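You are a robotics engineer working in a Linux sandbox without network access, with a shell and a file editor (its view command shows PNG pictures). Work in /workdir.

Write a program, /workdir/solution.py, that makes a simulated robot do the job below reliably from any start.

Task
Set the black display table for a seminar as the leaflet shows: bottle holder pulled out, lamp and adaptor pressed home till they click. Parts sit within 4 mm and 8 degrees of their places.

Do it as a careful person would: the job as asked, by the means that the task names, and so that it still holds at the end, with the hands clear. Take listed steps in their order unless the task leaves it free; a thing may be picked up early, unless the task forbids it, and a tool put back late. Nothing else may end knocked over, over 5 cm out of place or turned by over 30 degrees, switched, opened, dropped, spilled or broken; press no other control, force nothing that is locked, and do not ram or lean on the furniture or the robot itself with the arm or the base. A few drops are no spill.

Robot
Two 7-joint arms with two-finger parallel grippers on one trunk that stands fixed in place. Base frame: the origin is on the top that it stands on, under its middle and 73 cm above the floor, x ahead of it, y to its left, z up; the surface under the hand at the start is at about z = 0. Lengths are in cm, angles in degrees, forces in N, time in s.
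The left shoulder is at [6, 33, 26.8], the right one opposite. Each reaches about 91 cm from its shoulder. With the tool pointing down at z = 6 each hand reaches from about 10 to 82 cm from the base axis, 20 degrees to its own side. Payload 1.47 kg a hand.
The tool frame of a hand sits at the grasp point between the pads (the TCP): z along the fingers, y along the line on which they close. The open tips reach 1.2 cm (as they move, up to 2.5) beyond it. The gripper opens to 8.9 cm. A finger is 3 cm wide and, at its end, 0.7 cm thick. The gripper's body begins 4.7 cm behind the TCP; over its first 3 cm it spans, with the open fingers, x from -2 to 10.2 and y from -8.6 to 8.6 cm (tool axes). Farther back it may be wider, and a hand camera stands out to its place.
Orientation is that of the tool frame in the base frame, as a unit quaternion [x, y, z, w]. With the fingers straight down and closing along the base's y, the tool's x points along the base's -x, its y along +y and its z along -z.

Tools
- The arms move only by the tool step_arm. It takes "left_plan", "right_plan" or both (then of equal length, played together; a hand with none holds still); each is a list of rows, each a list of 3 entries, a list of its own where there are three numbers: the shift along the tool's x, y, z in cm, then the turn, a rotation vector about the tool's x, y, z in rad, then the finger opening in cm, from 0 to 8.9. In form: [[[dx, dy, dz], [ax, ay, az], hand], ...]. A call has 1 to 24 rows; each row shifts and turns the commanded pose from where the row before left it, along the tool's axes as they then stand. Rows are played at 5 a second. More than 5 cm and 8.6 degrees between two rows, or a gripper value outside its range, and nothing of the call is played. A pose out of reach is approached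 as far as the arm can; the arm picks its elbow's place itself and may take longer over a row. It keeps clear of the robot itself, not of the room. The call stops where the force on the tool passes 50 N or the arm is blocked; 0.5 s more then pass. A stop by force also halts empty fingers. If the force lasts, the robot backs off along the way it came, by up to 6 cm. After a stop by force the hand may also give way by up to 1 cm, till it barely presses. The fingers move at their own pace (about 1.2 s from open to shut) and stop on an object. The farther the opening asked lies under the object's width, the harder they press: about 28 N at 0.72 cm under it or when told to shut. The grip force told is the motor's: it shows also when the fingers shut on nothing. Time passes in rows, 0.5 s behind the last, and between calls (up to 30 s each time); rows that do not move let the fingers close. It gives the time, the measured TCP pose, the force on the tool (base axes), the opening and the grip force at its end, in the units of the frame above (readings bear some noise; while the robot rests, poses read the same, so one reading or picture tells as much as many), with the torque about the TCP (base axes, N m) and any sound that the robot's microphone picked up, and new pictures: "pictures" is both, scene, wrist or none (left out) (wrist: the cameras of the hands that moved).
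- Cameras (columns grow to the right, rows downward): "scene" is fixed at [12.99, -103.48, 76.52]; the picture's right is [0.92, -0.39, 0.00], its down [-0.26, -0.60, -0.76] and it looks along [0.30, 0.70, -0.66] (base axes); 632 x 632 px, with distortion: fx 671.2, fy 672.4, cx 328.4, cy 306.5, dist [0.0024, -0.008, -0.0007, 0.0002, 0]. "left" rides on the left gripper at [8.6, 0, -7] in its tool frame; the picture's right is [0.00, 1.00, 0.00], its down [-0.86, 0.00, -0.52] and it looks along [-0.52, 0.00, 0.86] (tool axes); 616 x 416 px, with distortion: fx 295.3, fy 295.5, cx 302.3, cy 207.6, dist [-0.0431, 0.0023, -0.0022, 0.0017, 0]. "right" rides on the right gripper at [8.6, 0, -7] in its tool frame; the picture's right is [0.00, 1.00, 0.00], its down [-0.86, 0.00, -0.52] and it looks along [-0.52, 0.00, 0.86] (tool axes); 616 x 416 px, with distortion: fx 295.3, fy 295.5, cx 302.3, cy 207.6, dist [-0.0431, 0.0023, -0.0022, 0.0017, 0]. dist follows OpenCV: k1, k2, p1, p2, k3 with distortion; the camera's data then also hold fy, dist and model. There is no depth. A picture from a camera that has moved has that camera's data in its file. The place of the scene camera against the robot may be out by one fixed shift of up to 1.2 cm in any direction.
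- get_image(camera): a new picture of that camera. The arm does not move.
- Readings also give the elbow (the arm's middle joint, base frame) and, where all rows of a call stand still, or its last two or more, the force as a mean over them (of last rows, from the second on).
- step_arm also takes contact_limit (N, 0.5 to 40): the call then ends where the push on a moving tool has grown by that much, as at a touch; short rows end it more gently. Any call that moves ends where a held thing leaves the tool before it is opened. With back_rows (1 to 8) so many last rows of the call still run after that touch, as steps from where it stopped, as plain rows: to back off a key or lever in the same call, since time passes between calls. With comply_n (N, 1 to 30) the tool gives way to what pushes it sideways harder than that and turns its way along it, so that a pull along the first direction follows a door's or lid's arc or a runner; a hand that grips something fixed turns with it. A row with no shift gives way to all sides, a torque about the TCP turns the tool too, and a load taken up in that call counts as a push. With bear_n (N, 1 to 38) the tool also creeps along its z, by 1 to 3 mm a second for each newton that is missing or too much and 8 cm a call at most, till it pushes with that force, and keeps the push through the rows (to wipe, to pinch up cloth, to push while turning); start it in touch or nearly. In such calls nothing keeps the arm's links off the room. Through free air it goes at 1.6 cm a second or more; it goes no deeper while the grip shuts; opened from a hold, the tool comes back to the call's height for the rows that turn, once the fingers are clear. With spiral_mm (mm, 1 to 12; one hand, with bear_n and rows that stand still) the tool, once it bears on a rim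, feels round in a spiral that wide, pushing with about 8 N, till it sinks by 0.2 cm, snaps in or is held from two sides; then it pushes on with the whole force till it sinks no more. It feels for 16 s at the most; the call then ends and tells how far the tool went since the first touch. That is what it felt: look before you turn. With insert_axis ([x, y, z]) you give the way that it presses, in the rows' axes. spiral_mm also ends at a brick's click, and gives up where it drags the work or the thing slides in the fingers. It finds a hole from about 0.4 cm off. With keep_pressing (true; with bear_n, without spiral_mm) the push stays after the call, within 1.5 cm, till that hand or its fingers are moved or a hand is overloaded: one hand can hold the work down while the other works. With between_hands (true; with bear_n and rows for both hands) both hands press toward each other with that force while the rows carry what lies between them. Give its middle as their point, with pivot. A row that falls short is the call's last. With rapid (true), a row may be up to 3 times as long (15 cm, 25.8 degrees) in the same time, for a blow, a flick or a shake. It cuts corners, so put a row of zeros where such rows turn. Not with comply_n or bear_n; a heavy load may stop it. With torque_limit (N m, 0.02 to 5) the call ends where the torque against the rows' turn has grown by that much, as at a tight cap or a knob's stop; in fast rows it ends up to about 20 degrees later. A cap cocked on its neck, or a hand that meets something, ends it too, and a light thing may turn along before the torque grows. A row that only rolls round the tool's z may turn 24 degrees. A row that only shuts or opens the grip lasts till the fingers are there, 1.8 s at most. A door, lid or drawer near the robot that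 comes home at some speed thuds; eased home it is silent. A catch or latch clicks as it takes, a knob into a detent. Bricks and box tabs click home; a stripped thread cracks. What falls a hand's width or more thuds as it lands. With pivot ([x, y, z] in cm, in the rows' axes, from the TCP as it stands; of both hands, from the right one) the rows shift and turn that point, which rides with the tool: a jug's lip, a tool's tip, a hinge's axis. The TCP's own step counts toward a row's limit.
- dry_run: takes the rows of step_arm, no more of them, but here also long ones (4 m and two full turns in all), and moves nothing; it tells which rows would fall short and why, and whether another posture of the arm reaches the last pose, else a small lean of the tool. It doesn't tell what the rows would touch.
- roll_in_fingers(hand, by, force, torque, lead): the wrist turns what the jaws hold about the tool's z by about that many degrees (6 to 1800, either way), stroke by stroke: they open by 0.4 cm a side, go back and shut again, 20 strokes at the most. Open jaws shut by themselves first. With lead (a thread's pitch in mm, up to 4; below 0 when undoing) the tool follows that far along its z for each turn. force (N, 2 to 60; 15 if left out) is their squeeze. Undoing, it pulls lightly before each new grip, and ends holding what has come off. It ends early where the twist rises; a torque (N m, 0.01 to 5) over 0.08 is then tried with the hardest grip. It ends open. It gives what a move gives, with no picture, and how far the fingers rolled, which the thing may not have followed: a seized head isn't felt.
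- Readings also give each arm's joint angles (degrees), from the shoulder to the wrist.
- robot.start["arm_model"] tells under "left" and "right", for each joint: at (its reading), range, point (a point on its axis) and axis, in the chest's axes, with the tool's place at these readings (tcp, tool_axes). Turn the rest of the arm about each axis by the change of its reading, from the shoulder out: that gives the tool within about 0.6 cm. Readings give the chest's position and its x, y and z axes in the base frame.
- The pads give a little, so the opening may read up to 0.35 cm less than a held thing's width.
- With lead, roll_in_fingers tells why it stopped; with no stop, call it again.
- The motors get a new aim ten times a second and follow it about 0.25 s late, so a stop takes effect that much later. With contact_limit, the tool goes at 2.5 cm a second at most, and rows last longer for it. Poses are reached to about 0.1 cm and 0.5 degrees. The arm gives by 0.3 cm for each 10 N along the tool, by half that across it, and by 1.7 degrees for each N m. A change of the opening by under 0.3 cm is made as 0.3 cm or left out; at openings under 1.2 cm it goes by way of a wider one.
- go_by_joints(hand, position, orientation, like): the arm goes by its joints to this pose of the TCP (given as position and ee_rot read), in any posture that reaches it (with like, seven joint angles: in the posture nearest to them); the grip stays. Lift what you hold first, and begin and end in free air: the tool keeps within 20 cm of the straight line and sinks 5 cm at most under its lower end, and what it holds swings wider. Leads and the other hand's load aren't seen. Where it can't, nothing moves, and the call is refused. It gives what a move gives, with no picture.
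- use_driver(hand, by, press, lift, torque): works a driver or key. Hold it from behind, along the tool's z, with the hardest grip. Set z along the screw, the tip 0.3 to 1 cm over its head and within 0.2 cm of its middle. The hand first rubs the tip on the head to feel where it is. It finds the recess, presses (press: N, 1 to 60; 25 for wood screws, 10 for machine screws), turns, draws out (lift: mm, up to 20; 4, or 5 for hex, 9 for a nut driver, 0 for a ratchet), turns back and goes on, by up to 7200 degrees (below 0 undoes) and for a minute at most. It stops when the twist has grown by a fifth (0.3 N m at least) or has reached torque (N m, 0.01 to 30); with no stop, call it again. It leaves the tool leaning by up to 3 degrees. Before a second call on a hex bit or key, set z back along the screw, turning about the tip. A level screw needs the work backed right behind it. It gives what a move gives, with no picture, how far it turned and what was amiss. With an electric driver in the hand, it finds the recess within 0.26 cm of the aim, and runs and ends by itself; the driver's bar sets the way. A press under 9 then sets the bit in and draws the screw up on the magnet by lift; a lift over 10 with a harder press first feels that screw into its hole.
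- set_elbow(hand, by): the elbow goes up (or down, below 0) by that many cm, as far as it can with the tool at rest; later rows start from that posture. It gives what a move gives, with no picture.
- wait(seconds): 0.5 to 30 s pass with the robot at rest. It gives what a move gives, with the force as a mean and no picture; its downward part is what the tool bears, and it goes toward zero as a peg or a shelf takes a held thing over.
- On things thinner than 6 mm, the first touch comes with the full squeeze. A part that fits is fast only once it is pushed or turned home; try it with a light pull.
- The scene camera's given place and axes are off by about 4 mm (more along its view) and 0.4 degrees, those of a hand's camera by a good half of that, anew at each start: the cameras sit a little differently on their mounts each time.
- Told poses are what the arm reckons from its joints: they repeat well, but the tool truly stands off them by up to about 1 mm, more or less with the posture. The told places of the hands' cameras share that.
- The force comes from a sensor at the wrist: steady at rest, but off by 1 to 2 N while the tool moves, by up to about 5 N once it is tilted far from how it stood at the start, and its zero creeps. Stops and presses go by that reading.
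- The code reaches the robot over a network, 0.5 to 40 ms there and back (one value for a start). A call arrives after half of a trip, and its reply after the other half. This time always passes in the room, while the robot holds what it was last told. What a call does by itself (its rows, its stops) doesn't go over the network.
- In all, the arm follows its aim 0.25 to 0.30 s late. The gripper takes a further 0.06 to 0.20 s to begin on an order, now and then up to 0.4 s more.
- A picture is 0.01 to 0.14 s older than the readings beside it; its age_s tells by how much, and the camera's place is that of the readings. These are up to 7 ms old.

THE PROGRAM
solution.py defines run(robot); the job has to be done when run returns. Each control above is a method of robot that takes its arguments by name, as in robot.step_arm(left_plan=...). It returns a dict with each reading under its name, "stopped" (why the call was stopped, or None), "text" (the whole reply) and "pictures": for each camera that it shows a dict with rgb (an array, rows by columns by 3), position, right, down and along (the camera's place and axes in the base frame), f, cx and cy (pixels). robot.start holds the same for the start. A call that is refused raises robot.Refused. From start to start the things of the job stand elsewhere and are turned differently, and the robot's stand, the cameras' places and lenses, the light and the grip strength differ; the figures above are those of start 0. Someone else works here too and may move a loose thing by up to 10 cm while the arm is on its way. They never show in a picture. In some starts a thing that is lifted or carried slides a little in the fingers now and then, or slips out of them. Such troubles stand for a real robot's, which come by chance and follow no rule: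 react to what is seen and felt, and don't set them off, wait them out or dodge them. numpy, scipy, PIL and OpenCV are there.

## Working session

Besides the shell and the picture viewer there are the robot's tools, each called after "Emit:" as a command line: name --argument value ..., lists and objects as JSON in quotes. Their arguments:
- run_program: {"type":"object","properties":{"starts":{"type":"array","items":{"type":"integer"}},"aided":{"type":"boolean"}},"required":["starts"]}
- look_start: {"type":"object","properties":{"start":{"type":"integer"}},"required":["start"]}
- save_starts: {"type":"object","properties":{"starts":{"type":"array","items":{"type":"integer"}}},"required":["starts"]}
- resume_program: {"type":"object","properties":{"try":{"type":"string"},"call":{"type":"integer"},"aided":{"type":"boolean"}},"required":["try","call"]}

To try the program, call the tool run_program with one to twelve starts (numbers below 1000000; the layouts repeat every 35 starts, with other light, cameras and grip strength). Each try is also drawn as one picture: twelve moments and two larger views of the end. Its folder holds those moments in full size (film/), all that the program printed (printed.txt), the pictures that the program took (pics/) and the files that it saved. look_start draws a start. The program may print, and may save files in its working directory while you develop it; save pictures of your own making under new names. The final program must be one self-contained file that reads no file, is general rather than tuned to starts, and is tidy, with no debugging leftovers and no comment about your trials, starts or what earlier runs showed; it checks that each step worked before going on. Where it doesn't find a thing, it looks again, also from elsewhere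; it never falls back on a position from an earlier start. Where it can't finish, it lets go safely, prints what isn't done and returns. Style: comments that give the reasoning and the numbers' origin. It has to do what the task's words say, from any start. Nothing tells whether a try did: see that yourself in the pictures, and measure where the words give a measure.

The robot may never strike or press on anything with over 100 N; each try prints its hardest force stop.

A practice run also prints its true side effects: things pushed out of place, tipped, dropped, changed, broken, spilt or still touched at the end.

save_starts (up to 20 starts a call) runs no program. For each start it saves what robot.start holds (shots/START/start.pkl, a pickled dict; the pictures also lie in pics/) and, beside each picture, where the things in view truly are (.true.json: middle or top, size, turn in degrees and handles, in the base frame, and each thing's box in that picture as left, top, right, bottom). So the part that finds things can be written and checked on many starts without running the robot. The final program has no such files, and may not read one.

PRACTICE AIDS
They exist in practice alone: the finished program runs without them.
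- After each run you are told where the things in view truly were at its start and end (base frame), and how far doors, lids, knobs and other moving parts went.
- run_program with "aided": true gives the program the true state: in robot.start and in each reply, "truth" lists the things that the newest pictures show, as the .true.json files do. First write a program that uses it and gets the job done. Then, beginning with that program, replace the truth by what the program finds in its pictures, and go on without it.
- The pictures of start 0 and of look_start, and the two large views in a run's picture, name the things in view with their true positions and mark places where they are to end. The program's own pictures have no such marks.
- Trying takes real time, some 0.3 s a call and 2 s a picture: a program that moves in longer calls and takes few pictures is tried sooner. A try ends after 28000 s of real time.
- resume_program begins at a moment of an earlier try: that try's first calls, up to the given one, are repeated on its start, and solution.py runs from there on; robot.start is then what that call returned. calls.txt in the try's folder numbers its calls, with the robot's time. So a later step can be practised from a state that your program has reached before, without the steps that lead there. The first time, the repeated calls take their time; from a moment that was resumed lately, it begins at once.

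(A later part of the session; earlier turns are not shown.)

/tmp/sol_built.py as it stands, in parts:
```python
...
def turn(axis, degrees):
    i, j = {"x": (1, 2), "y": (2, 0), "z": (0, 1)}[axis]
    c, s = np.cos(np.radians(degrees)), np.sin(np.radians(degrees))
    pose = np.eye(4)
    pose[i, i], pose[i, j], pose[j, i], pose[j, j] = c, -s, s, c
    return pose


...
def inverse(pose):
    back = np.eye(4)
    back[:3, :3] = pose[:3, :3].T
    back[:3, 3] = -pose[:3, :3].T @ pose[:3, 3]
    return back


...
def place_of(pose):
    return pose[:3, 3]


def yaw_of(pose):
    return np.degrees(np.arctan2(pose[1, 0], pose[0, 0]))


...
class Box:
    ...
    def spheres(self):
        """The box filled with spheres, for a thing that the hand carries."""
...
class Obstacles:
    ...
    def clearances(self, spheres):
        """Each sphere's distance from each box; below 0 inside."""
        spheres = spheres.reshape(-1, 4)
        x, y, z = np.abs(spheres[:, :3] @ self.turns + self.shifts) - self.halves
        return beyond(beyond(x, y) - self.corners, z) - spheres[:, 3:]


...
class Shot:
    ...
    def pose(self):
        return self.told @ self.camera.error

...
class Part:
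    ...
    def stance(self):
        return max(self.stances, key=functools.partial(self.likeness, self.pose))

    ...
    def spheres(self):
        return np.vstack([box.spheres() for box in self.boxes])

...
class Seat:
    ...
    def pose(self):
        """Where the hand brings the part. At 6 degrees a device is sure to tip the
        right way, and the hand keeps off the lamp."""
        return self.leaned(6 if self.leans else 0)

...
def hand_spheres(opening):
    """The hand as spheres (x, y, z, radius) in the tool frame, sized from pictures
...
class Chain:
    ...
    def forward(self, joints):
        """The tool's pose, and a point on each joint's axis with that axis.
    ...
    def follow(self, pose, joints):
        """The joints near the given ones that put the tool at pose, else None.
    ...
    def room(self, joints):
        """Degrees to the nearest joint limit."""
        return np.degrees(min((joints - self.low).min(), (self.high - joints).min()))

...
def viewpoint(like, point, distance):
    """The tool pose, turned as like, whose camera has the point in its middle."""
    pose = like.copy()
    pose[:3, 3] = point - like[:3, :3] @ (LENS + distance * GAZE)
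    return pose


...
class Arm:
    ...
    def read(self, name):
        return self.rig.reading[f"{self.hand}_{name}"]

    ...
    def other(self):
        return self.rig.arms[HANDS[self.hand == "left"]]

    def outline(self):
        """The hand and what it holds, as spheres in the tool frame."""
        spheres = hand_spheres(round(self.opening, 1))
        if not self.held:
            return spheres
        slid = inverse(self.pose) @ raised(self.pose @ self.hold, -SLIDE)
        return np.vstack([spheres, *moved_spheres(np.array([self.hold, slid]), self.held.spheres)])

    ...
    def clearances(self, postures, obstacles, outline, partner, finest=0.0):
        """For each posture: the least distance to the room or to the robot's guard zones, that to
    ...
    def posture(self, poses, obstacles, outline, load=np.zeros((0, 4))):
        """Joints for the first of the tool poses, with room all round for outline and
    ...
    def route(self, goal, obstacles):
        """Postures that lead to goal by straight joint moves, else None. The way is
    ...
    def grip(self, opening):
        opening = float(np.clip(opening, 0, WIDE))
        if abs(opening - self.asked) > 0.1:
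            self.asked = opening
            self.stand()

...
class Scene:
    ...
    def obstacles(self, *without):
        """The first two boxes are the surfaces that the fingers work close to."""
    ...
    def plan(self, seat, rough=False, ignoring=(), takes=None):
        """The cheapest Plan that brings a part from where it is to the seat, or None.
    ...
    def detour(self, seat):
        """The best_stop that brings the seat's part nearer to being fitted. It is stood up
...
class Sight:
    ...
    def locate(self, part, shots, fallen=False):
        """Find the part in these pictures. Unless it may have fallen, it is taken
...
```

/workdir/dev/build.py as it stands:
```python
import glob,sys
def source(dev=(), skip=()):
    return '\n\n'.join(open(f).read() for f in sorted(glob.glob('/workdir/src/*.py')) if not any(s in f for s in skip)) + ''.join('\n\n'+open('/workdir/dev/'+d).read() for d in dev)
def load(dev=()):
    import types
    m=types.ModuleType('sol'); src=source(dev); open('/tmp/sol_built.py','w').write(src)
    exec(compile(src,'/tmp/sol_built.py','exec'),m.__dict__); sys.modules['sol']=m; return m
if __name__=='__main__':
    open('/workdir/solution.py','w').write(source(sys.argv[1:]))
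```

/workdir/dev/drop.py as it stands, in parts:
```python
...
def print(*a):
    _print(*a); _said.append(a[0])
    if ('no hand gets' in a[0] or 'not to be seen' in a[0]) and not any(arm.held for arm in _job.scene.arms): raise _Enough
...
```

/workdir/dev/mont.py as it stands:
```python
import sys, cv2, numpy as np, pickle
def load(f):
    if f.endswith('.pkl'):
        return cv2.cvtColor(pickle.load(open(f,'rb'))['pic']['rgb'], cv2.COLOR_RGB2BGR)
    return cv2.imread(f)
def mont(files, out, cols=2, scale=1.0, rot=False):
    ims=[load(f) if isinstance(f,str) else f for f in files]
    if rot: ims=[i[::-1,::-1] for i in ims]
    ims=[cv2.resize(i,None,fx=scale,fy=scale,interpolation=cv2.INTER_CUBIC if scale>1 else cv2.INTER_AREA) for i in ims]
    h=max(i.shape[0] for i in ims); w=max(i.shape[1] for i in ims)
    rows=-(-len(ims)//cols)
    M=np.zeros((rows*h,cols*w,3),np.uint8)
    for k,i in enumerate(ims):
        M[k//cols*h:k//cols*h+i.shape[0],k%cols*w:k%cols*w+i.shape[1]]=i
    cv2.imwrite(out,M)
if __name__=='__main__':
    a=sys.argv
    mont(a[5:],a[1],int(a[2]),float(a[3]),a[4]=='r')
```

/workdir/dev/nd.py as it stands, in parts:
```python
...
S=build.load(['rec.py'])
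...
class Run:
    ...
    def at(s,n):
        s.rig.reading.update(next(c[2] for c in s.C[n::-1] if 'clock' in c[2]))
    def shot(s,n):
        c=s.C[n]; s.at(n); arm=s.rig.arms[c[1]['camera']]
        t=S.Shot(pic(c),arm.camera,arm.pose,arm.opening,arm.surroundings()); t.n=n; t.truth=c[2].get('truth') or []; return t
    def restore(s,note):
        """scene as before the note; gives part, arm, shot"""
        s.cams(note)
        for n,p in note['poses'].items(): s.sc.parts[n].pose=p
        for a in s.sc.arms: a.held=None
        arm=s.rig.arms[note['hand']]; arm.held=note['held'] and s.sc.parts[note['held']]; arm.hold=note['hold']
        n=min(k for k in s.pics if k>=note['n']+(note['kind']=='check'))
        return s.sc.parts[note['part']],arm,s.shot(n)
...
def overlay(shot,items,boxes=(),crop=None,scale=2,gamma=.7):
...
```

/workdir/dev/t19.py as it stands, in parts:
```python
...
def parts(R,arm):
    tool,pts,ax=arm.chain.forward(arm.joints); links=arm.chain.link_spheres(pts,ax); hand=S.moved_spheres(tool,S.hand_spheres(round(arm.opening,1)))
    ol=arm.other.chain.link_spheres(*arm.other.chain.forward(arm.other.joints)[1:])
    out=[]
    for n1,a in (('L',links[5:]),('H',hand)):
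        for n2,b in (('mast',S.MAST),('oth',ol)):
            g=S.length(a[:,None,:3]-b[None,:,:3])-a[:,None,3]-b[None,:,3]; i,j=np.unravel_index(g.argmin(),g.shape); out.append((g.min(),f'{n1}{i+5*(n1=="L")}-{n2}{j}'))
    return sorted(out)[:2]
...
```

```bash
cd /workdir && cat dev/nd.py dev/rec.py dev/spy.py dev/drop.py dev/sum.sh; ls runs/022_start204 | head -20
```

```text
import sys,time; sys.path.insert(0,'/workdir/dev')
import build,numpy as np,glob,json,pickle,cv2; from calls import *
from mont import mont
np.set_printoptions(precision=2,suppress=True,linewidth=170)
S=build.load(['rec.py'])
NAMES = {'pen block':'pen block','adaptor':'mains adaptor','lamp post':'lamp post','lamp head':'lamp head','bottle':'small bottle','tablet':'display tablet','phone':'phone',
  'first marker':'board marker','second marker':'board marker','adaptor rest':'adaptor rest'}
class Fake:
    class Refused(Exception): pass
    def __init__(s,start): s.start=start
class Run:
    def __init__(s,d):
        s.d=d=d if d.startswith('/') else glob.glob('/workdir/runs/'+d)[0]; s.C=numbered(d); s.notes=pickle.load(open(d+'/notes.pkl','rb'))
        s.rig=S.Rig(Fake(s.C[0][2])); s.sc=S.Scene(s.rig); s.si=S.Sight(s.sc); s.pics=[n for n,c in enumerate(s.C) if c[0]=='get_image']
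        if s.notes: s.cams(s.notes[0])
    def cams(s,note):
        for h,(e,g) in note['cams'].items(): s.rig.arms[h].camera.error=e; s.rig.arms[h].camera.gain=g
    def at(s,n):
        s.rig.reading.update(next(c[2] for c in s.C[n::-1] if 'clock' in c[2]))
    def shot(s,n):
        c=s.C[n]; s.at(n); arm=s.rig.arms[c[1]['camera']]
        t=S.Shot(pic(c),arm.camera,arm.pose,arm.opening,arm.surroundings()); t.n=n; t.truth=c[2].get('truth') or []; return t
    def restore(s,note):
        """scene as before the note; gives part, arm, shot"""
        s.cams(note)
        for n,p in note['poses'].items(): s.sc.parts[n].pose=p
        for a in s.sc.arms: a.held=None
        arm=s.rig.arms[note['hand']]; arm.held=note['held'] and s.sc.parts[note['held']]; arm.hold=note['hold']
        n=min(k for k in s.pics if k>=note['n']+(note['kind']=='check'))
        return s.sc.parts[note['part']],arm,s.shot(n)
    def true(s,shot,part,near):
        ts=[t for t in shot.truth if t['name']==NAMES.get(part.name)]
        if not ts: return None
        t=min(ts,key=lambda t:S.length(np.array(t['centre'])-S.place_of(near))); P=near.copy(); P[:3,3]=t['centre']; return P
def overlay(shot,items,boxes=(),crop=None,scale=2,gamma=.7):
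    im=cv2.resize((255*(shot.raw[...,::-1]/255.)**gamma).astype(np.uint8),None,fx=scale,fy=scale,interpolation=cv2.INTER_CUBIC)
    for shape,pose,col in items:
        l=shot.lines(shape,pose,boxes)
        if len(l):
            for p in shot.project(S.carry(pose,l.points)): cv2.circle(im,tuple(np.round((p+.5)*scale-.5).astype(int)),1,col,-1)
    if crop is not None:
        c,r=crop; x,y=np.round(shot.project(np.array(c,float))*scale).astype(int); r=int(r*scale)
        im=cv2.copyMakeBorder(im,r,r,r,r,0); x=int(np.clip(x,0,616*scale)); y=int(np.clip(y,0,416*scale)); im=im[y:y+2*r,x:x+2*r].copy()
    cv2.putText(im,str(shot.n),(3,15),0,.5,(0,0,255),1)
    return im
# ---- development only: recorder
import pickle as _pickle, builtins as _b, time as _time
_log = None
def say(*a):
    global _log
    _log = _log or open('log.txt', 'w')
    _b.print(*[np.round(x, 2).tolist() if isinstance(x, np.ndarray) else (round(float(x), 2) if isinstance(x, (float, np.floating)) else x) for x in a], file=_log, flush=True)
class Recorder:
    def __init__(s, robot):
        s.r = robot; s.Refused = robot.Refused; s.start = robot.start; s.f = open('calls.pkl', 'wb'); s.n = 0; s.truth = {}; s.all = []; s.last = []
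        s.keep('start', {}, robot.start)
    def keep(s, name, a, r):
        d = dict(r)
        d['pictures'] = {c: {**p, 'rgb': cv2.imencode('.png', p['rgb'], [cv2.IMWRITE_PNG_COMPRESSION, 1])[1]} for c, p in (r.get('pictures') or {}).items()}
        _pickle.dump((name, a, d), s.f); s.f.flush()
        if r.get('truth') and r.get('pictures'): s.last = r['truth']; s.all += r['truth']
        for t in r.get('truth') or []: s.truth[t['name']] = t
    def __getattr__(s, name):
        def f(**a):
            try: r = getattr(s.r, name)(**a)
            except s.Refused as e:
                _pickle.dump((name, a, str(e)), s.f); say('   REFUSED', name, str(e)); raise
            s.n += 1; s.keep(name, a, r)
            extra = [l for l in r['text'].split('\n') if not l.startswith(('clock', 'left_', 'right_', 'chest', 'left joints', 'right joints', 'pictures', 'taken'))]
            extra = [l.replace('the force on the tool changed by as much as was asked; the commanded pose now lies on the row\'s line, as far along as the tool got', 'TOUCH') for l in extra]
            if extra: say('   #', s.n, name, r.get('clock'), ' | '.join(extra)[:420])
            return r
        return f
def tpose(t):
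    return flat(t['centre'][0], t['centre'][1], t['yaw'], t['centre'][2])
# ---- development only: logging against the truth (never fed back into the program)
import traceback as _tb
NAMES = {'pen block':'pen block','adaptor':'mains adaptor','lamp post':'lamp post','lamp head':'lamp head','bottle':'small bottle','tablet':'display tablet','phone':'phone',
  'first marker':'board marker','second marker':'board marker','adaptor rest':'adaptor rest'}
_R = None; _fits = []
def _err(name, pose, frame=None):
    ts = [t for t in _R.last if t['name'] == NAMES.get(name)] or [t for t in _R.all[::-1] if t['name'] == NAMES.get(name)][:2 if 'marker' in name else 1]
    if not ts or pose is None: return ''
    t = min(ts, key=lambda t: length(np.array(t['centre']) - place_of(pose)))
    d = place_of(pose) - t['centre']
    if frame is not None: d = d @ frame[:3, :3]
    dy = (yaw_of(pose) - t['yaw'] + 45) % 90 - 45 if name not in ('bottle', 'first marker', 'second marker') else 0
    return 'err %s yaw %.1f tilt %s' % (np.round(d, 2).tolist(), dy, t['tilt'])
def _wrap(cls, name, after=None, before=None):
    f = getattr(cls, name) if cls else globals()[name]
    def g(*a, **k):
        if before: before(*a, **k)
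        r = f(*a, **k)
        if after: after(r, *a, **k)
        return r
    setattr(cls, name, g) if cls else globals().__setitem__(name, g)
_notes = []
def _note(kind, part, arm, **k):
    _notes.append(dict(kind=kind, part=part.name, n=_R.n, hand=arm.hand, held=arm.held and arm.held.name, hold=None if arm.hold is None else arm.hold.copy(),
        poses={n: None if p.pose is None else p.pose.copy() for n, p in _job.scene.parts.items()}, cams={a.hand: (a.camera.error, a.camera.gain) for a in _job.scene.arms}, **k))
_wrap(None, 'fit', lambda r, *a, **k: _fits.append(r))
_sup = lambda i=-1: '%.2f/%d' % _fits[i][1:]
_wrap(Sight, 'check', lambda r, s, part, arm: say(' ', _R.n, 'check', part.name, r, _sup(), _err(part.name, part.pose) or place_of(inverse(s.table.pose) @ part.pose)), lambda s, part, arm: _note('check', part, arm))
_held = lambda arm: ('moved', place_of(arm.hold) - place_of(_notes[-1]['hold']), 'ang', gap(arm.hold, _notes[-1]['hold'])[1], _err(arm.held.name, arm.pose @ arm.hold, arm.pose))
_wrap(Sight, 'in_hand', lambda r, s, arm, shot: say(' ', _R.n, 'hand', _sup(-5), '%.2f' % max(f.support for f in _fits[-4:]), *_held(arm)), lambda s, arm, shot: _note('hand', arm.held, arm))
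_wrap(Sight, 'settle_hold', lambda r, s, arm: say(' ', _R.n, 'rest', _sup(), *_held(arm)), lambda s, arm: _note('check', arm.held, arm))
_wrap(Sight, 'confirm', lambda r, s, seat, arm: (say(' ', _R.n, 'confirm', seat.part.name, r, _sup(), 'off %.2f %.1f' % seat.part.offset(seat.rest), _err(seat.part.name, seat.part.pose)), _note('confirm', seat.part, arm)))
_wrap(Sight, 'aim', lambda r, s, arm, seat: say('      shift', r, _sup(), *([_err(arm.held.name, arm.pose @ arm.hold, arm.pose)] if seat.leans else [])), lambda s, arm, seat: seat.leans and _note('hand', arm.held, arm))
_wrap(Sight, 'locate', lambda r, s, part, shots, fallen=False: say(' ', _R.n, 'locate', part.name, len(shots), r and (np.round(place_of(inverse(s.table.pose) @ part.pose), 1).tolist(), 'up', np.round(part.pose[2, :3], 2).tolist()), _err(part.name, part.pose)))
_wrap(Sight, 'tell_ends', lambda r, s, part: say(' ', _R.n, 'ends', part.name, yaw_of(part.pose), _R.truth.get(NAMES[part.name], {}).get('yaw')))
_wrap(Job, 'install', None, lambda s, seat: say('==', seat.part.name, _R.n, s.rig.reading.get('clock'), 'cpu', _time.process_time()))
_wrap(Job, 'pull_holder', None, lambda s: say('== pull', _R.n))
_wrap(Job, 'close_in', None, lambda s, plan, part: say('  plan', part.name, plan.arm.hand, plan.cost, 'width', plan.grip.width, 'tilt', np.degrees(np.arccos(-(part.pose @ plan.grip.tool)[2, 2]))))
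_wrap(Job, 'insert', lambda r, s, arm, seat, alike, grope: say(' ', _R.n, 'insert', r, 'off', place_of(arm.pose @ arm.hold) - place_of(seat.pose)))
_wrap(Arm, 'play', lambda r, arm, rows, **o: 'spiral_mm' in o and say('      SPIRAL', place_of(arm.pose)))
_wrap(Job, 'try_length', lambda r, s, arm, *a: say(' ', _R.n, 'LENGTH', place_of(arm.hold) - place_of(_notes[-1]['hold'])))
_wrap(Sight, 'missing', lambda r, s, shots, parts: r and say('  MISSING', [p.name for p in r]))
_wrap(Job, 'let_go', None, lambda s, arm: say('  LETGO', arm.held.name, arm.is_empty, place_of(arm.pose)))
_wrap(Scene, 'detour', lambda r, s, seat: say('  detour', seat.part.name, r and (round(r[0], 1), np.round(place_of(r[1].pose), 1).tolist())))
def print(*a): say('!!', _R.n, *a); _b.print(*a)
def _judge():
    h = [t for t in _R.all if t['name'] == 'display table bottle holder']
    if not h: return
    _R.get_image(camera='scene'); tb = flat(h[0]['centre'][0] - 5.8, h[0]['centre'][1] - HOLDER_Y, 0); out = []
    for name, seat in _job.scene.seats.items():
        if 'second' in name: continue
        for t in [t for t in _R.last if t['name'] == NAMES[name]] or [t for t in _R.all if t['name'] == NAMES[name]][-1:]:
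            out.append('%s %s y%d t%d' % (name.split()[-1][:4], np.round(carry(inverse(tb), t['centre']), 1).tolist(), t['yaw'], t['tilt']))
    say('JUDGE', '; '.join(out).replace(', ', ','))
def run(robot):
    global _R, _job
    _R = Recorder(robot); _job = Job(_R)
    try: _job.run(); _judge()
    except Exception: say(_tb.format_exc()); raise
    finally: _pickle.dump(_notes, open('notes.pkl', 'wb')); say('END', _job.rig.reading.get('clock'), 'cpu', _time.process_time())
# ---- development only: open the fingers once for each chosen part, to practise the recovery
DROP = globals().get('DROP') or list(NAMES)
_dropped = set(); _rng = None; _when = {}
def _drop(arm, moving=None):
    part = arm.held; _dropped.add(part.name); z = place_of(arm.pose @ arm.hold)
    if moving is None: arm.grip(arm.width + 0.8)
    else: arm.play([[(arm.pose[:3, :3].T @ moving).tolist(), [0, 0, 0], o] for o in (0, arm.width + 0.8, arm.width + 0.8)]); arm.asked = arm.width + 0.8
    arm.rig.call('wait', seconds=1.5); arm.grip(0)
    _R.get_image(camera='scene'); ts = [t for t in _R.last if t['name'] == NAMES[part.name]]; tb = inverse(_job.scene.table.pose)
    say('DROPPED', part.name, _R.n, 'from', np.round(carry(tb, z)).tolist(), 'to', [(np.round(carry(tb, t['centre']), 1).tolist(), t['yaw'], t['tilt']) for t in ts])
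    if arm.is_empty: raise Trouble(f'the {part.name} was let fall')
def _due(arm, phase):
    global _rng
    _rng = _rng or np.random.default_rng(int(_R.start['pictures']['scene']['rgb'].astype(int).sum()) + globals().get('SEED', 0))
    if not arm.held or arm.held.name not in DROP or arm.held.name in _dropped: return False
    return _when.setdefault(arm.held.name, str(_rng.choice(['lift', 'way']))) == phase
_wrap(Job, 'lift', lambda r, s, arm: _due(arm, 'lift') and _drop(arm))
_travel = Arm.travel
def _travel_drop(arm, goal, obstacles):
    if _due(arm, 'way'):
        way = [arm.joints] + (arm.route(goal, obstacles) or [goal]); u = _rng.uniform(0.1, 0.95) * (len(way) - 1); k = int(u)
        mid = way[k] + (u - k) * (way[k + 1] - way[k])
        for node in way[1:k + 1] + [mid]: _travel(arm, node, obstacles)
        _drop(arm)
    _travel(arm, goal, obstacles)
Arm.travel = _travel_drop
# give up a step sooner, and go on with the others
_skip = set(); _to_do = Job.to_do; _attempt = Job.attempt; _said = []
def _todo(s): return {k: v for k, v in _to_do(s).items() if k not in _skip}
Job.to_do = _todo
class _Enough(Exception): pass
_print = print
def print(*a):
    _print(*a); _said.append(a[0])
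    if ('no hand gets' in a[0] or 'not to be seen' in a[0]) and not any(arm.held for arm in _job.scene.arms): raise _Enough
def _att(s, step):
    name = next(iter(s.to_do()), None)
    try:
        if _attempt(s, step): return True
    except _Enough: pass
    if step in (s.start, s.inspect): return False
    say('GAVEUP', name); _skip.add(name); s.busy = s.aim = None
    for p in [p for p in s.scene.loose if p.pose is None]: s.scene.loose.remove(p); _skip.add(f'put the {p.name} in its place')
    if 'block' in name: _skip.update(['put the first marker in its place', 'put the second marker in its place'])
    if 'post' in name: _skip.add('put the lamp head in its place')
    if 'pull' in name: _skip.add('put the bottle in its place')
    return True
Job.attempt = _att
#!/bin/bash
# short digest of runs
for d in "$@"; do echo "## $(basename $d) $(grep END $d/log.txt)"
grep -E "^!!|DROPPED|GAVEUP|LETGO|LENGTH|MISSING|detour|REFUSED|Error|SPIRAL|insert False|confirm.*False|check.*False|heard: .*thud|force stop|locate.*tilt [1-9]|^== " $d/log.txt | sed -E 's/^== ([a-z ]+) [0-9]+ .*/=\1/; s/ +SPIRAL.*/sp/; s/; the commanded pose.*//; s/ +REFUSED.*/REF/; s/the (left|right) arm did not arrive: stopped \((left|right) hand\): //; s/, /,/g' | cut -c1-150 | awk '/^=|^sp|^REF/{printf "%s ",$0; next}{printf "\n   %s\n",$0}' | grep -v "^$"; echo
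grep -E "^ +[0-9]+ hand" $d/log.txt | sed -E 's/^ +([0-9]+) .*moved \[([^]]*)\] ang ([0-9.]+) err \[([^]]*)\].*/\1,\2,\3,\4/' | awk -F, '{if ($4*$4>0.05||$6*$6+$7*$7+$8*$8>0.07) printf "(#%s dz%s a%s e%s%s%s) ", $1,$4,$5,$6,$7,$8}'
grep JUDGE $d/log.txt | sed -E 's/ y-?[0-9]+ t[0-3];/;/g' | cut -c1-260; done | grep -v "^$"
calls.pkl
calls.txt
film
film.png
log.txt
notes.pkl
pics
printed.txt
solution.py
```

```bash
cd /workdir && ls runs/022_start204/* | head -5; f=$(find runs/022_start204 -name log.txt); grep -n "no free way" $f | head -3; n=$(grep -n "no free way" $f | head -1 | cut -d: -f1); sed -n "$((n-25)),$((n+12))p" $f | cut -c1-220
```

```text
runs/022_start204/calls.pkl
runs/022_start204/calls.txt
runs/022_start204/film.png
runs/022_start204/log.txt
runs/022_start204/notes.pkl
252:!! 787 Trouble: no free way for the right arm
254:!! 815 Trouble: no free way for the right arm
256:!! 843 Trouble: no free way for the right arm
  LETGO lamp post True [35.71, 32.74, 26.5]
  699 locate lamp post 4 ([10.6, 29.4, 9.7], 'up', [0.01, 0.08, 1.0]) err [-0.19, -0.17, -0.0] yaw -0.2 tilt 5
== lamp post 699 1096.1 cpu 156.25
  plan lamp post left 0.04 width 1.2 tilt 4.54
  703 check lamp post True 1.00/125 err [-0.08, 0.08, -0.0] yaw 2.2 tilt 5
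  706 check lamp post True 1.00/126 err [-0.03, 0.02, -0.0] yaw 2.9 tilt 5
  711 rest 0.93/84 moved [-0.03, 0.01, 0.0] ang 0.0 err [0.01, -0.1, -0.01] yaw 0.7 tilt 5
  719 hand 0.91/121 0.89 moved [0.0, 0.0, 0.0] ang 0.0 err [0.32, 0.02, 0.19] yaw 0.7 tilt 1
      shift [-0.51, 0.02, 0.0] 1.00/235
  722 hand 0.95/122 0.92 moved [0.0, 0.0, 0.0] ang 0.0 err [0.37, 0.03, 0.16] yaw 0.2 tilt 1
      shift [-0.53, 0.01, 0.0] 1.00/216
   # 724 step_arm 1137.7 stopped in row 15 (left hand): TOUCH
   # 731 step_arm 1142.9 heard: snap
  736 insert True off [-0.46, -0.09, -0.18]
  740 confirm lamp post True 1.00/250 off 0.12 1.2 err [-0.02, 0.03, 0.02] yaw -0.8 tilt 0
== lamp head 740 1151.0 cpu 158.19
  plan lamp head left 0.9 width 2.6 tilt 0.0
  746 check lamp head True 0.86/139 err [-0.02, 0.29, -0.0] yaw 0.4 tilt 0
  749 check lamp head True 0.88/122 err [-0.02, 0.29, -0.0] yaw 0.4 tilt 0
  754 rest 0.64/70 moved [-0.0, 0.05, -0.0] ang 0.0 err [-0.02, 0.22, -0.0] yaw 0.2 tilt 0
   # 757 step_arm 1173.4 heard: thud
DROPPED lamp head 760 from [0.0, -8.0, 30.0] to [([-20.5, -8.7, 1.3], 62.0, 90)]
!! 760 Trouble: the lamp head was let fall
  LETGO lamp head True [21.17, -8.21, 31.69]
  774 locate lamp head 4 ([-20.8, -8.6, 1.3], 'up', [0.0, -1.0, 0.0]) err [-0.37, 0.09, -0.0] yaw -0.2 tilt 90
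!! 787 Trouble: no free way for the right arm
  802 locate lamp head 3 ([-20.6, -8.5, 1.3], 'up', [0.0, -1.0, 0.0]) err [-0.14, 0.24, -0.0] yaw 0.2 tilt 90
!! 815 Trouble: no free way for the right arm
  830 locate lamp head 3 ([-20.6, -8.4, 1.3], 'up', [0.0, -1.0, 0.0]) err [-0.13, 0.25, -0.0] yaw 0.0 tilt 90
!! 843 Trouble: no free way for the right arm
  857 locate lamp head 3 ([-20.4, -8.7, 1.3], 'up', [0.0, -1.0, 0.0]) err [0.02, -0.02, -0.0] yaw -0.1 tilt 90
!! 863 Trouble: no free way for the right arm
  872 locate lamp head 3 ([-20.4, -8.7, 1.3], 'up', [0.0, -1.0, 0.0]) err [0.02, -0.0, -0.0] yaw -0.1 tilt 90
!! 878 Trouble: no free way for the right arm
  887 locate lamp head 3 ([-20.4, -8.7, 1.3], 'up', [0.0, -1.0, 0.0]) err [0.02, -0.0, -0.0] yaw -0.1 tilt 90
!! 893 Trouble: no free way for the right arm
GAVEUP put the lamp head in its place
== pull 893
```

```bash
cd /workdir && f=runs/022_start204/log.txt; sed -n '264,290p' $f | cut -c1-200; sed -n '775,790p' runs/022_start204/calls.txt | cut -c1-150
cat > dev/t37.py <<'E'
from nd import *
R=Run('022_start204'); note=[n for n in R.notes if n['n']<760][-1]; R.restore(note)
sc=R.sc
for a in sc.arms: a.held=None
R.at(787)
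head=sc.parts['lamp head']; shots=[R.shot(n) for n in R.pics if 760<n<=774]; R.si.locate(head,shots,True); print(S.place_of(head.pose)); R.at(787)
for a in sc.arms: a.asked=a.opening; print(a.hand,S.place_of(a.pose),np.degrees(a.joints),a.opening,a.is_parked)
seat=sc.seats['lamp head']; p=sc.plan(seat); print(p and p.cost)
d=sc.detour(seat); print(d and d[0])
p=sc.plan(d[1],True) if d else p
arm=p.arm; print(arm.hand,np.degrees(p.joints),S.place_of(arm.chain.forward(p.joints)[0]),arm.chain.forward(p.joints)[0][:3,2],p.grip.width)
ob=sc.obstacles()
print(arm.clearances(np.array([arm.joints,p.joints]),ob,arm.outline(),arm.other.spheres()))
print(arm.route(p.joints,ob))
pickle.dump((arm.joints,p.joints),open('/tmp/j.pkl','wb'))
E
export OMP_NUM_THREADS=1 OPENBLAS_NUM_THREADS=1; python3 dev/t37.py
```

```text
== pull 893
  900 check bottle holder True 0.60/34 [0.17, 18.43, -0.0]
  909 check bottle holder True 0.84/86 [-8.42, 18.47, -0.0]
== bottle 909 1499.1 cpu 285.41
  plan bottle right 0.0 width 3.1 tilt 0.0
  913 check bottle True 0.83/150 err [0.02, 0.01, -0.0] yaw 0.0 tilt 0
  916 check bottle True 0.80/165 err [0.03, -0.0, -0.0] yaw 0.0 tilt 0
  921 rest 0.72/149 moved [-0.04, 0.04, -0.0] ang 0.0 err [-0.07, -0.05, -0.0] yaw 0.0 tilt 0
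   # 924 step_arm 1515.5 heard: thud
DROPPED bottle 927 from [-16.0, 12.0, 19.0] to [([-16.2, 12.2, 8.3], -103.0, 0)]
!! 927 Trouble: the bottle was let fall
  LETGO bottle True [8.39, 15.15, 27.52]
  955 locate bottle 4 ([-16.2, 12.2, 8.3], 'up', [0.0, 0.0, 1.0]) err [0.01, 0.04, -0.0] yaw 0.0 tilt 0
!! 969 Trouble: no free way for the right arm
  987 locate bottle 4 ([-16.3, 12.4, 8.3], 'up', [0.0, 0.0, 1.0]) err [-0.08, 0.25, -0.0] yaw 0.0 tilt 0
!! 1001 Trouble: no free way for the right arm
  1019 locate bottle 4 ([-16.3, 12.4, 8.3], 'up', [0.0, 0.0, 1.0]) err [-0.1, 0.25, -0.0] yaw 0.0 tilt 0
!! 1033 Trouble: no free way for the right arm
  1051 locate bottle 4 ([-16.3, 12.4, 8.3], 'up', [0.0, 0.0, 1.0]) err [-0.08, 0.25, -0.0] yaw 0.0 tilt 0
!! 1065 Trouble: no free way for the right arm
  1083 locate bottle 4 ([-16.3, 12.4, 8.3], 'up', [0.0, 0.0, 1.0]) err [-0.07, 0.26, -0.0] yaw 0.0 tilt 0
!! 1097 Trouble: no free way for the right arm
  1115 locate bottle 4 ([-16.3, 12.4, 8.3], 'up', [0.0, 0.0, 1.0]) err [-0.08, 0.25, -0.0] yaw 0.0 tilt 0
!! 1129 Trouble: no free way for the right arm
GAVEUP put the bottle in its place
== tablet 1129 1851.0 cpu 337.32
  plan tablet right 0.44 width 0.8 tilt 0.0
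775 1219.0 s go_by_joints
776 1220.0 s wait
777 1220.0 s get_image
778 1221.1 s go_by_joints
779 1222.1 s wait
780 1222.1 s get_image
781 1224.3 s go_by_joints
782 1226.6 s go_by_joints
783 1228.2 s go_by_joints
784 1230.5 s go_by_joints
785 1232.1 s go_by_joints
786 1233.5 s go_by_joints
787 1235.8 s go_by_joints
788 1241.3 s go_by_joints
789 1242.9 s go_by_joints
790 1245.2 s go_by_joints
[ 3.83 -5.71  1.3 ]
left [-55.7   55.51  52.87] [-155.6   11.8   -5.3   70.3    1.8   57.9   -0.9] 8.88 True
right [-55.68 -55.49  52.83] [-153.3   11.9   -8.2   70.1    2.6   58.    -1.4] 8.88 True
5.504357196591742
6.161514638399955
left [ 98.53  11.83   0.   119.17  -5.6   63.26 -16.58] [  1.39 -10.24  12.06] [ 0.12  0.23 -0.97] 2.0
(array([14.14,  2.3 ]), array([22.86,  2.3 ]), array([51.07, 10.59]))
[array([-2.62, -0.52, -0.09,  1.67, -0.1 ,  1.29,  0.07]), array([ 1.73, -0.06,  0.  ,  1.8 , -0.08,  1.65,  0.21]), array([ 1.72,  0.21,  0.  ,  2.08, -0.1 ,  1.1 , -0.29])]
```

```bash
cd /workdir && cat >> dev/t37.py <<'E'
print('---')
part=head
heading = S.yaw_of(part.pose @ S.inverse(part.stance.turned))
for yaw, distance, pitch in [(90, 36, -5), (-90, 36, -5), (90, 32, -20), (-90, 32, -20), (0, 32, -20), (180, 32, -20)]:
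  for aside in (0,20,-20,40,-40):
    for arm in sc.arms:
        turned = S.turn("z", heading+yaw + aside) @ S.DOWN @ S.turn("y", pitch)
        found = arm.posture([S.viewpoint(turned, S.place_of(part.pose), distance)], ob, S.hand_spheres(S.WIDE))
        if found:
            r=arm.route(found[0],ob)
            print(yaw,pitch,aside,arm.hand,np.degrees(found[0]),S.place_of(arm.chain.forward(found[0])[0]),round(found[1],1),r and len(r))
E
export OMP_NUM_THREADS=1 OPENBLAS_NUM_THREADS=1; python3 dev/t37.py | sed -n '/---/,$p'; f=runs/022_start213/log.txt; n=$(grep -n "no free way" $f | head -1 | cut -d: -f1); sed -n "$((n-22)),$((n+4))p" $f | cut -c1-200
```

```text
---
90 -5 0 left [ 77.39  -1.23   0.   115.53   4.05  69.02  47.57] [ 14.51 -11.45  24.15] 0.0 2
90 -5 0 right [ 63.61 -51.59   0.   154.98   5.15  76.5   90.68] [ 14.51 -11.45  24.15] 0.0 2
90 -5 20 left [ 74.04  -9.09   0.   124.24   4.96  66.97  63.76] [15.83 -7.45 24.15] 0.0 2
90 -5 20 right [ 65.13 -39.51   0.   148.49   5.04  72.52  71.8 ] [15.82 -7.47 24.14] 0.0 3
90 -5 -20 left [ 81.73   4.91   0.   108.1    2.92  71.18  32.43] [ 11.9  -14.76  24.15] 0.0 2
90 -5 -20 right [ 66.58 -64.71   0.   160.26   4.59  82.36 114.32] [ 11.9  -14.76  24.15] 0.0 2
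90 -5 40 left [ 72.26 -18.36   0.   133.34   5.46  65.63  81.72] [15.7  -3.24 24.15] 0.0 2
90 -5 40 right [ 69.06 -29.36   0.   141.65   4.47  70.46  55.73] [15.69 -3.24 24.13] 0.0 3
90 -5 -40 right [ 77.67 -75.79   0.   163.51   2.81  88.13 145.94] [  8.32 -16.97  24.14] 0.4 2
90 -20 0 left [ 70.56  13.78   0.   107.25  13.83  74.47  36.77] [ 16.61 -12.58  17.72] 0.0 2
90 -20 0 right [ 44.58 -44.93   0.   162.89  20.44  69.42  64.36] [ 16.61 -12.58  17.72] 0.1 3
90 -20 20 left [ 65.08   3.04   0.   121.67  18.04  67.58  48.09] [18.18 -7.79 17.72] 0.0 2
90 -20 20 right [ 51.18 -26.78   0.   150.83  18.59  67.53  50.54] [18.18 -7.79 17.72] 0.0 3
90 -20 -20 left [77.02 22.45  0.   94.51  9.6  80.85 25.75] [ 13.49 -16.53  17.72] 0.9 2
90 -20 -20 right [ 39.67 -71.53   0.   174.06  20.39  78.94  83.73] [ 13.49 -16.53  17.72] 2.1 3
90 -20 40 left [ 61.23  -9.84   0.   136.78  21.96  61.    60.89] [18.03 -2.75 17.72] 0.0 2
90 -20 40 right [ 58.73 -13.67   0.   139.19  15.53  69.14  39.57] [18.03 -2.76 17.72] 0.0 3
-90 -20 40 right [135.96 -22.59   0.   147.4  -17.78  67.76 -47.18] [-10.38  -8.67  17.72] 0.2 None
-90 -20 -40 left [ 117.3   -55.34    0.    171.58  -19.15   51.93 -120.64] [-1.55  7.76 17.72] 2.4 None
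-90 -20 -40 right [102.31   8.39   0.   113.53  -3.28  77.84  -8.17] [-1.55  7.76 17.72] 1.0 3
0 -20 -20 left [ 63.99  36.58  60.    92.47 -35.81  90.41  -7.28] [ -6.99 -15.38  17.72] 1.0 None
0 -20 -20 right [145.88 -49.73   0.   165.4  -20.57  70.62 -67.89] [ -6.99 -15.38  17.72] 0.4 3
0 -20 -40 right [139.55 -30.12   0.   153.39 -19.1   67.53 -53.15] [ -9.65 -11.09  17.72] 0.0 None
180 -20 0 left [ 69.24 -55.36   0.   171.6   19.15  51.92 120.67] [10.69  7.07 17.72] 1.5 2
180 -20 0 right [ 79.9    5.7    0.   117.06   6.3   76.39  15.65] [10.69  7.07 17.72] 0.0 3
180 -20 20 right [ 88.82   8.83   0.   112.95   2.48  78.09   6.16] [ 5.9   8.64 17.72] 0.0 3
180 -20 -20 left [ 61.4  -34.61   0.   158.98  24.47  53.49  88.82] [14.64  3.95 17.71] 0.0 2
180 -20 -20 right [ 71.16  -0.06   0.   124.25  10.09  73.64  25.06] [14.65  3.95 17.72] 0.0 3
180 -20 40 left [  84.43  -71.35   30.    175.41   25.79   55.58 -169.96] [ 0.87  8.49 17.72] 5.8 None
180 -20 40 right [ 97.82   9.23   0.   112.41  -1.36  78.31  -3.4 ] [ 0.87  8.49 17.72] 0.1 3
180 -20 -40 left [ 60.25 -17.25   0.   144.34  23.52  58.06  68.53] [17.3  -0.33 17.72] 0.0 2
180 -20 -40 right [ 62.76  -8.43   0.   133.78  13.78  70.53  34.6 ] [17.3  -0.34 17.72] 0.0 3
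DROPPED pen block 100 from [-5.0, 7.0, 12.0] to [([-5.4, 7.2, 2.2], 48.0, 0)]
!! 100 Trouble: the pen block was let fall
  LETGO pen block True [19.42, -24.73, 14.35]
  127 locate pen block 4 ([-5.4, 7.2, 2.2], 'up', [0.0, -0.0, 1.0]) err [-0.0, -0.02, -0.0] yaw 0.4 tilt 0
  127 ends pen block 48.4 48.0
== pen block 127 215.7 cpu 35.3
  plan pen block left 1.12 width 3.2 tilt 0.0
  144 check pen block True 0.74/119 err [0.04, 0.01, -0.0] yaw 0.4 tilt 0
  147 check pen block True 0.71/119 err [0.06, 0.0, -0.0] yaw 0.6 tilt 0
  152 rest 0.72/106 moved [0.05, 0.04, -0.0] ang 0.0 err [0.1, 0.07, 0.0] yaw -0.1 tilt 0
   # 154 go_by_joints 270.1 stopped (left hand): the held thing left the tool; the commanded pose is now the measured one
!! 154 Trouble: the left arm did not arrive: stopped (left hand): the held thing left the tool; the commanded pose is now the measured one
  LETGO pen block True [23.33, -26.39, 18.11]
  181 locate pen block 4 ([-18.5, 8.2, 1.6], 'up', [0.0, 1.0, 0.0]) err [0.02, -0.09, -0.0] yaw 0.2 tilt 90
  188 ends pen block 3.18 3.0
== pen block 188 326.4 cpu 46.54
  detour pen block (np.float64(13.4), [32.6, -10.0, 8.3])
  plan pen block left 7.2 width 6.0 tilt 30.0
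  208 check pen block True 0.67/89 err [0.08, -0.1, -0.0] yaw -0.5 tilt 90
  211 check pen block True 0.46/77 err [0.08, -0.11, -0.0] yaw -0.8 tilt 90
   # 213 step_arm 379.6 stopped in row 4 (left hand): TOUCH
!! 214 Trouble: the fingers met something at the pen block
!! 214 Trouble: no free way for the left arm
!! 214 Trouble: no free way for the left arm
!! 214 Trouble: no free way for the left arm
!! 214 Trouble: no free way for the left arm
GAVEUP put the pen block in its place
```

```bash
cd /workdir && grep -n "class Trouble" -A14 src/10_geometry.py; cat > dev/t38.py <<'E'
from nd import *
R=Run('022_start213'); note=[n for n in R.notes if n['n']<214][-1]; R.restore(note)
sc=R.sc
for a in sc.arms: a.held=None
for n in range(205,215):
    R.at(n); a=sc.arms[0]; print(n,R.C[n][0],S.place_of(a.pose),np.degrees(a.joints),a.opening,a.force, a.read('wrist_torque'))
for a in sc.arms: a.asked=a.opening
arm=sc.arms[0]; print(arm.pose)
ob=sc.obstacles()
print(arm.clearances(np.array([arm.joints]),ob,arm.outline(),arm.other.spheres()))
print(arm.route(arm.parked,ob))
for d in (2,5,10,15,20):
  for v in (S.UP,-arm.pose[:3,2],sc.parts['pen block'].up,np.array([1,0,0.]),np.array([1,0,1.])):
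    j=arm.chain.follow(S.at(*d*v)@arm.pose,arm.joints); print(d,v,None if j is None else (arm.clearances(j,ob,arm.outline(),arm.other.spheres()),arm.chain.room(j)))
E
export OMP_NUM_THREADS=1 OPENBLAS_NUM_THREADS=1; python3 dev/t38.py
```

```text
15:class Trouble(Exception):
16-    """A step did not work; the message says what was seen or felt."""
17-
18-
19-class Blocked(Trouble):
20-    """The robot would not make a move, or did not get to its end."""
21-
22-
23-class Struck(Trouble):
24-    """The arm hit something in what was taken for free air."""
25-
26-
27-# ---------------------------------------------------------------------------
28-# Poses: 4 x 4 matrices, lengths in cm, angles in degrees unless named otherwise
29-# ---------------------------------------------------------------------------
205 go_by_joints [  4.06 -21.81  11.8 ] [  90.8   12.1   -1.1  135.   -21.9    3.2 -155.7] 0.0 [-0.2  0.3 -0.5] [-0.06, -0.02, 0.02]
206 step_arm [  4.04 -21.8   11.78] [  90.8   12.2   -1.1  135.1  -21.9    3.1 -155.7] 7.16 [-0.4  0.1 -0.1] [-0.01, -0.04, 0.03]
207 wait [  4.04 -21.8   11.78] [  90.7   12.2   -1.1  135.1  -21.9    3.1 -155.7] 7.16 [-0.3  0.2 -0.2] [-0.02, -0.03, 0.03]
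208 get_image [  4.04 -21.8   11.78] [  90.7   12.2   -1.1  135.1  -21.9    3.1 -155.7] 7.16 [-0.3  0.2 -0.2] [-0.02, -0.03, 0.03]
209 step_arm [  4.16 -21.83   6.19] [  99.1   21.4  -11.3  134.3  -27.9   -6.  -148.9] 7.16 [-0.5  0.3 -0.4] [-0.06, -0.06, 0.04]
210 wait [  4.18 -21.85   6.21] [  98.1   21.4  -10.5  134.3  -28.1   -6.  -149.4] 7.16 [-0.4  0.1 -0.2] [-0.02, -0.05, 0.04]
211 get_image [  4.18 -21.85   6.21] [  98.1   21.4  -10.5  134.3  -28.1   -6.  -149.4] 7.16 [-0.4  0.1 -0.2] [-0.02, -0.05, 0.04]
212 step_arm [  4.1  -21.84   6.2 ] [  98.4   21.4  -10.7  134.3  -28.1   -6.  -149.2] 7.16 [-0.2  0.2 -0.2] [-0.03, -0.02, 0.02]
213 step_arm [  4.07 -21.85   5.36] [ 100.8   23.1  -13.3  134.3  -28.3   -8.2 -148.4] 7.16 [-0.1  0.2 -0.2] [-0.03, -0.01, 0.01]
214 step_arm [  4.05 -21.98  11.27] [  86.4   13.3    2.6  134.6  -25.3    2.5 -154.1] 7.16 [-0.3  0.  -0.3] [-0.02, -0.04, 0.03]
[[ -0.03   1.     0.02   4.05]
 [  0.87   0.04  -0.5  -21.98]
 [ -0.5    0.    -0.87  11.27]
 [  0.     0.     0.     1.  ]]
(array([3.15]), array([3.15]), array([9.05]))
None
2 [0. 0. 1.] ((array([2.73]), array([2.73]), array([11.09])), np.float64(14.540618484952722))
2 [-0.02  0.5   0.87] ((array([3.05]), array([3.05]), array([10.83])), np.float64(16.050482101852726))
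2 [-0.  0.  1.] ((array([2.73]), array([2.73]), array([11.09])), np.float64(14.540619269882702))
2 [1. 0. 0.] ((array([3.29]), array([3.29]), array([9.1])), np.float64(11.172920658232647))
2 [1. 0. 1.] ((array([2.64]), array([2.64]), array([11.09])), np.float64(6.335372814661152))
5 [0. 0. 1.] ((array([2.32]), array([2.32]), array([14.1])), np.float64(9.238998151280734))
5 [-0.02  0.5   0.87] ((array([3.1]), array([3.1]), array([13.43])), np.float64(10.978655483018885))
5 [-0.  0.  1.] ((array([2.32]), array([2.32]), array([14.1])), np.float64(9.238999625860208))
5 [1. 0. 0.] ((array([2.63]), array([2.63]), array([9.1])), np.float64(-6.870206009896085))
5 [1. 0. 1.] ((array([2.4]), array([2.4]), array([14.09])), np.float64(-7.296223076214721))
10 [0. 0. 1.] ((array([3.11]), array([3.11]), array([19.1])), np.float64(5.256211242346698))
10 [-0.02  0.5   0.87] ((array([2.36]), array([2.36]), array([17.76])), np.float64(6.5737551825170835))
10 [-0.  0.  1.] ((array([3.11]), array([3.11]), array([19.1])), np.float64(5.256213432437442))
10 [1. 0. 0.] ((array([0.06]), array([3.49]), array([9.1])), np.float64(-32.817477897922686))
10 [1. 0. 1.] ((array([3.49]), array([3.49]), array([19.07])), np.float64(-19.51916771235641))
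15 [0. 0. 1.] ((array([1.81]), array([1.81]), array([24.1])), np.float64(3.356997944926998))
15 [-0.02  0.5   0.87] ((array([2.13]), array([2.13]), array([22.1])), np.float64(4.479207840093287))
15 [-0.  0.  1.] ((array([1.81]), array([1.81]), array([24.1])), np.float64(3.357000703169868))
15 [1. 0. 0.] ((array([-3.36]), array([6.36]), array([9.1])), np.float64(-48.06487819722855))
15 [1. 0. 1.] ((array([5.06]), array([5.06]), array([24.1])), np.float64(-27.098337412216203))
20 [0. 0. 1.] ((array([2.46]), array([2.46]), array([29.1])), np.float64(2.249455384182401))
20 [-0.02  0.5   0.87] ((array([2.71]), array([2.71]), array([26.43])), np.float64(3.3985105929274297))
20 [-0.  0.  1.] ((array([2.46]), array([2.46]), array([29.1])), np.float64(2.249458647911946))
20 [1. 0. 0.] ((array([0.86]), array([10.16]), array([9.08])), np.float64(-57.228267823372526))
20 [1. 0. 1.] ((array([9.34]), array([9.34]), array([29.1])), np.float64(-32.62502386916798))
```

```bash
cd /workdir && cat > dev/t39.py <<'E'
from nd import *
R=Run('022_start213'); ims=[]
for k in (208,211):
    note=[n for n in R.notes if n['n']<k][-1]; part,arm,shot=R.restore(note); ims.append(overlay(shot,[(part.shape,part.pose,(0,0,255))],scale=1))
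    print([ (t['centre'],t['yaw'],t['tilt']) for t in shot.truth if 'pen block' in t['name']], arm.pose)
for k in (212,213): print(R.C[k][1], R.C[k][2]['text'][:300])
R=Run('022_start204')
import re
L=open(R.d+'/log.txt').read().split('\n')
i=[k for k,l in enumerate(L) if 'met something' in l]
print('\n'.join(l[:170] for l in L[i[0]-8:i[0]+1]))
n=int(L[i[0]].split()[1])
for k in range(n-4,n+1): R.at(k); print(k,R.C[k][0],[(S.place_of(a.pose),a.force,a.opening,np.degrees(a.joints)) for a in R.sc.arms if not a.is_parked])
note=[x for x in R.notes if x['n']<n][-1]; part,arm,shot=R.restore(note); ims.append(overlay(shot,[(part.shape,part.pose,(0,0,255))],scale=1)); print(arm.pose,part.pose)
cv2.imwrite('v/a.png',np.vstack([np.hstack(ims[:2]),np.hstack([ims[2],ims[2]*0])]))
E
export OMP_NUM_THREADS=1 OPENBLAS_NUM_THREADS=1; python3 dev/t39.py | cut -c1-420
```

```text
[([6.1, -23.7, 1.6], 3.0, 90)] [[ -0.05   1.     0.03   4.04]
 [  0.87   0.05  -0.5  -21.8 ]
 [ -0.5   -0.    -0.87  11.78]
 [  0.     0.     0.     1.  ]]
[([6.1, -23.7, 1.6], 3.0, 90)] [[ -0.04   1.     0.02   4.18]
 [  0.87   0.04  -0.5  -21.85]
 [ -0.5    0.    -0.87   6.21]
 [  0.     0.     0.     1.  ]]
{'left_plan': [[[-0.0026749675074029255, -0.08019895393496013, -0.014043330175261381], [0.0025905329398791203, -0.002758443370899694, 0.004485376712421691], 7.2]]} clock: 378.2
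left_position: [4.1, -21.84, 6.2]
left_ee_rot: [0.667, 0.699, -0.178, 0.187]
left_wrist_force: [-0.2, 0.2, -0.2]
left_wrist_torque: [-0.03, -0.02, 0.02]
left_opening: 7.16
left_grasp_force: 0.0
left_joint angles: [98.4, 21.4, -10.7, 134.3, -28.1, -6.0, -149.2]
left_elbow: [4.7, 17.52, 5
{'left_plan': [[[0.18735498242039128, -0.0003141093629484004, 0.32751056196491124], [0.0005178951629104186, -0.00015332155126788783, 0.0007618795743263909], 7.2], [[0.1874049655748493, -0.000287261599055455, 0.3274819882980946], [0.0005178951629104207, -0.00015332155126788376, 0.0007618795743263905], 7.2], [[0.18745496478130264, -0.00026046672617452415, 0.3274533930759205], [0.0005178951629104124, -0.0001533215512679
left_position: [4.07, -21.85, 5.36]
left_ee_rot: [0.667, 0.698, -0.181, 0.189]
left_wrist_force: [-0.1, 0.2, -0.2]
left_wrist_torque: [-0.03, -0.01, 0.01]
left_opening: 7.16
left_grasp_force: 0.0
left_joint angles: [100.8, 23.1, -13.3, 134.3, -28.3, -8.2, -148.4]
left_elbow: [4.1, 16.89
  106 locate pen block 4 ([-15.8, -11.7, 3.0], 'up', [-1.0, -0.0, 0.0]) err [-0.19, 0.2, -0.0] yaw 20.7 tilt 90
  106 ends pen block 49.7 -61.0
== pen block 106 185.1 cpu 33.26
  detour pen block (np.float64(21.7), [19.0, -21.0, 1.6])
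  plan pen block left 15.32 width 4.4 tilt 60.72
  111 check pen block True 0.62/53 err [-0.21, 0.25, -0.0] yaw 17.6 tilt 90
  114 check pen block True 0.49/54 err [-0.31, 0.2, -0.0] yaw 16.1 tilt 90
   # 116 step_arm 215.8 stopped in row 4 (left hand): TOUCH
!! 117 Trouble: the fingers met something at the pen block
113 wait [(array([10.21, -6.8 ,  9.74]), array([ 0.2, -0.3,  0.6]), 5.6, array([  53.8,   15.2,    2.3,  135.9,   63.3,   70.6, -136.3]))]
114 get_image [(array([10.21, -6.8 ,  9.74]), array([ 0.2, -0.3,  0.6]), 5.6, array([  53.8,   15.2,    2.3,  135.9,   63.3,   70.6, -136.3]))]
115 step_arm [(array([10.09, -6.87,  9.72]), array([ 0.1, -0.4,  0.5]), 5.6, array([  54.1,   15.1,    2.5,  135.8,   63.1,   70.3, -135.6]))]
116 step_arm [(array([10.09, -6.95,  8.98]), array([-0.2, -0.1,  1.5]), 5.6, array([  53.9,   16.4,    2.7,  135.5,   63.5,   69.7, -136.5]))]
117 step_arm [(array([10.06, -6.87, 14.71]), array([-0.2, -0.4,  0.3]), 5.6, array([  53. ,    7.3,    2.9,  136.4,   60.8,   74.1, -129.1]))]
[[-0.36 -0.44 -0.82 10.21]
 [-0.38  0.87 -0.3  -6.8 ]
 [ 0.85  0.21 -0.49  9.74]
 [ 0.    0.    0.    1.  ]] [[ 0.   -0.89 -0.45  8.89]
 [ 0.   -0.45  0.89 -8.75]
 [-1.   -0.    0.    3.  ]
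 [ 0.    0.    0.    1.  ]]
```

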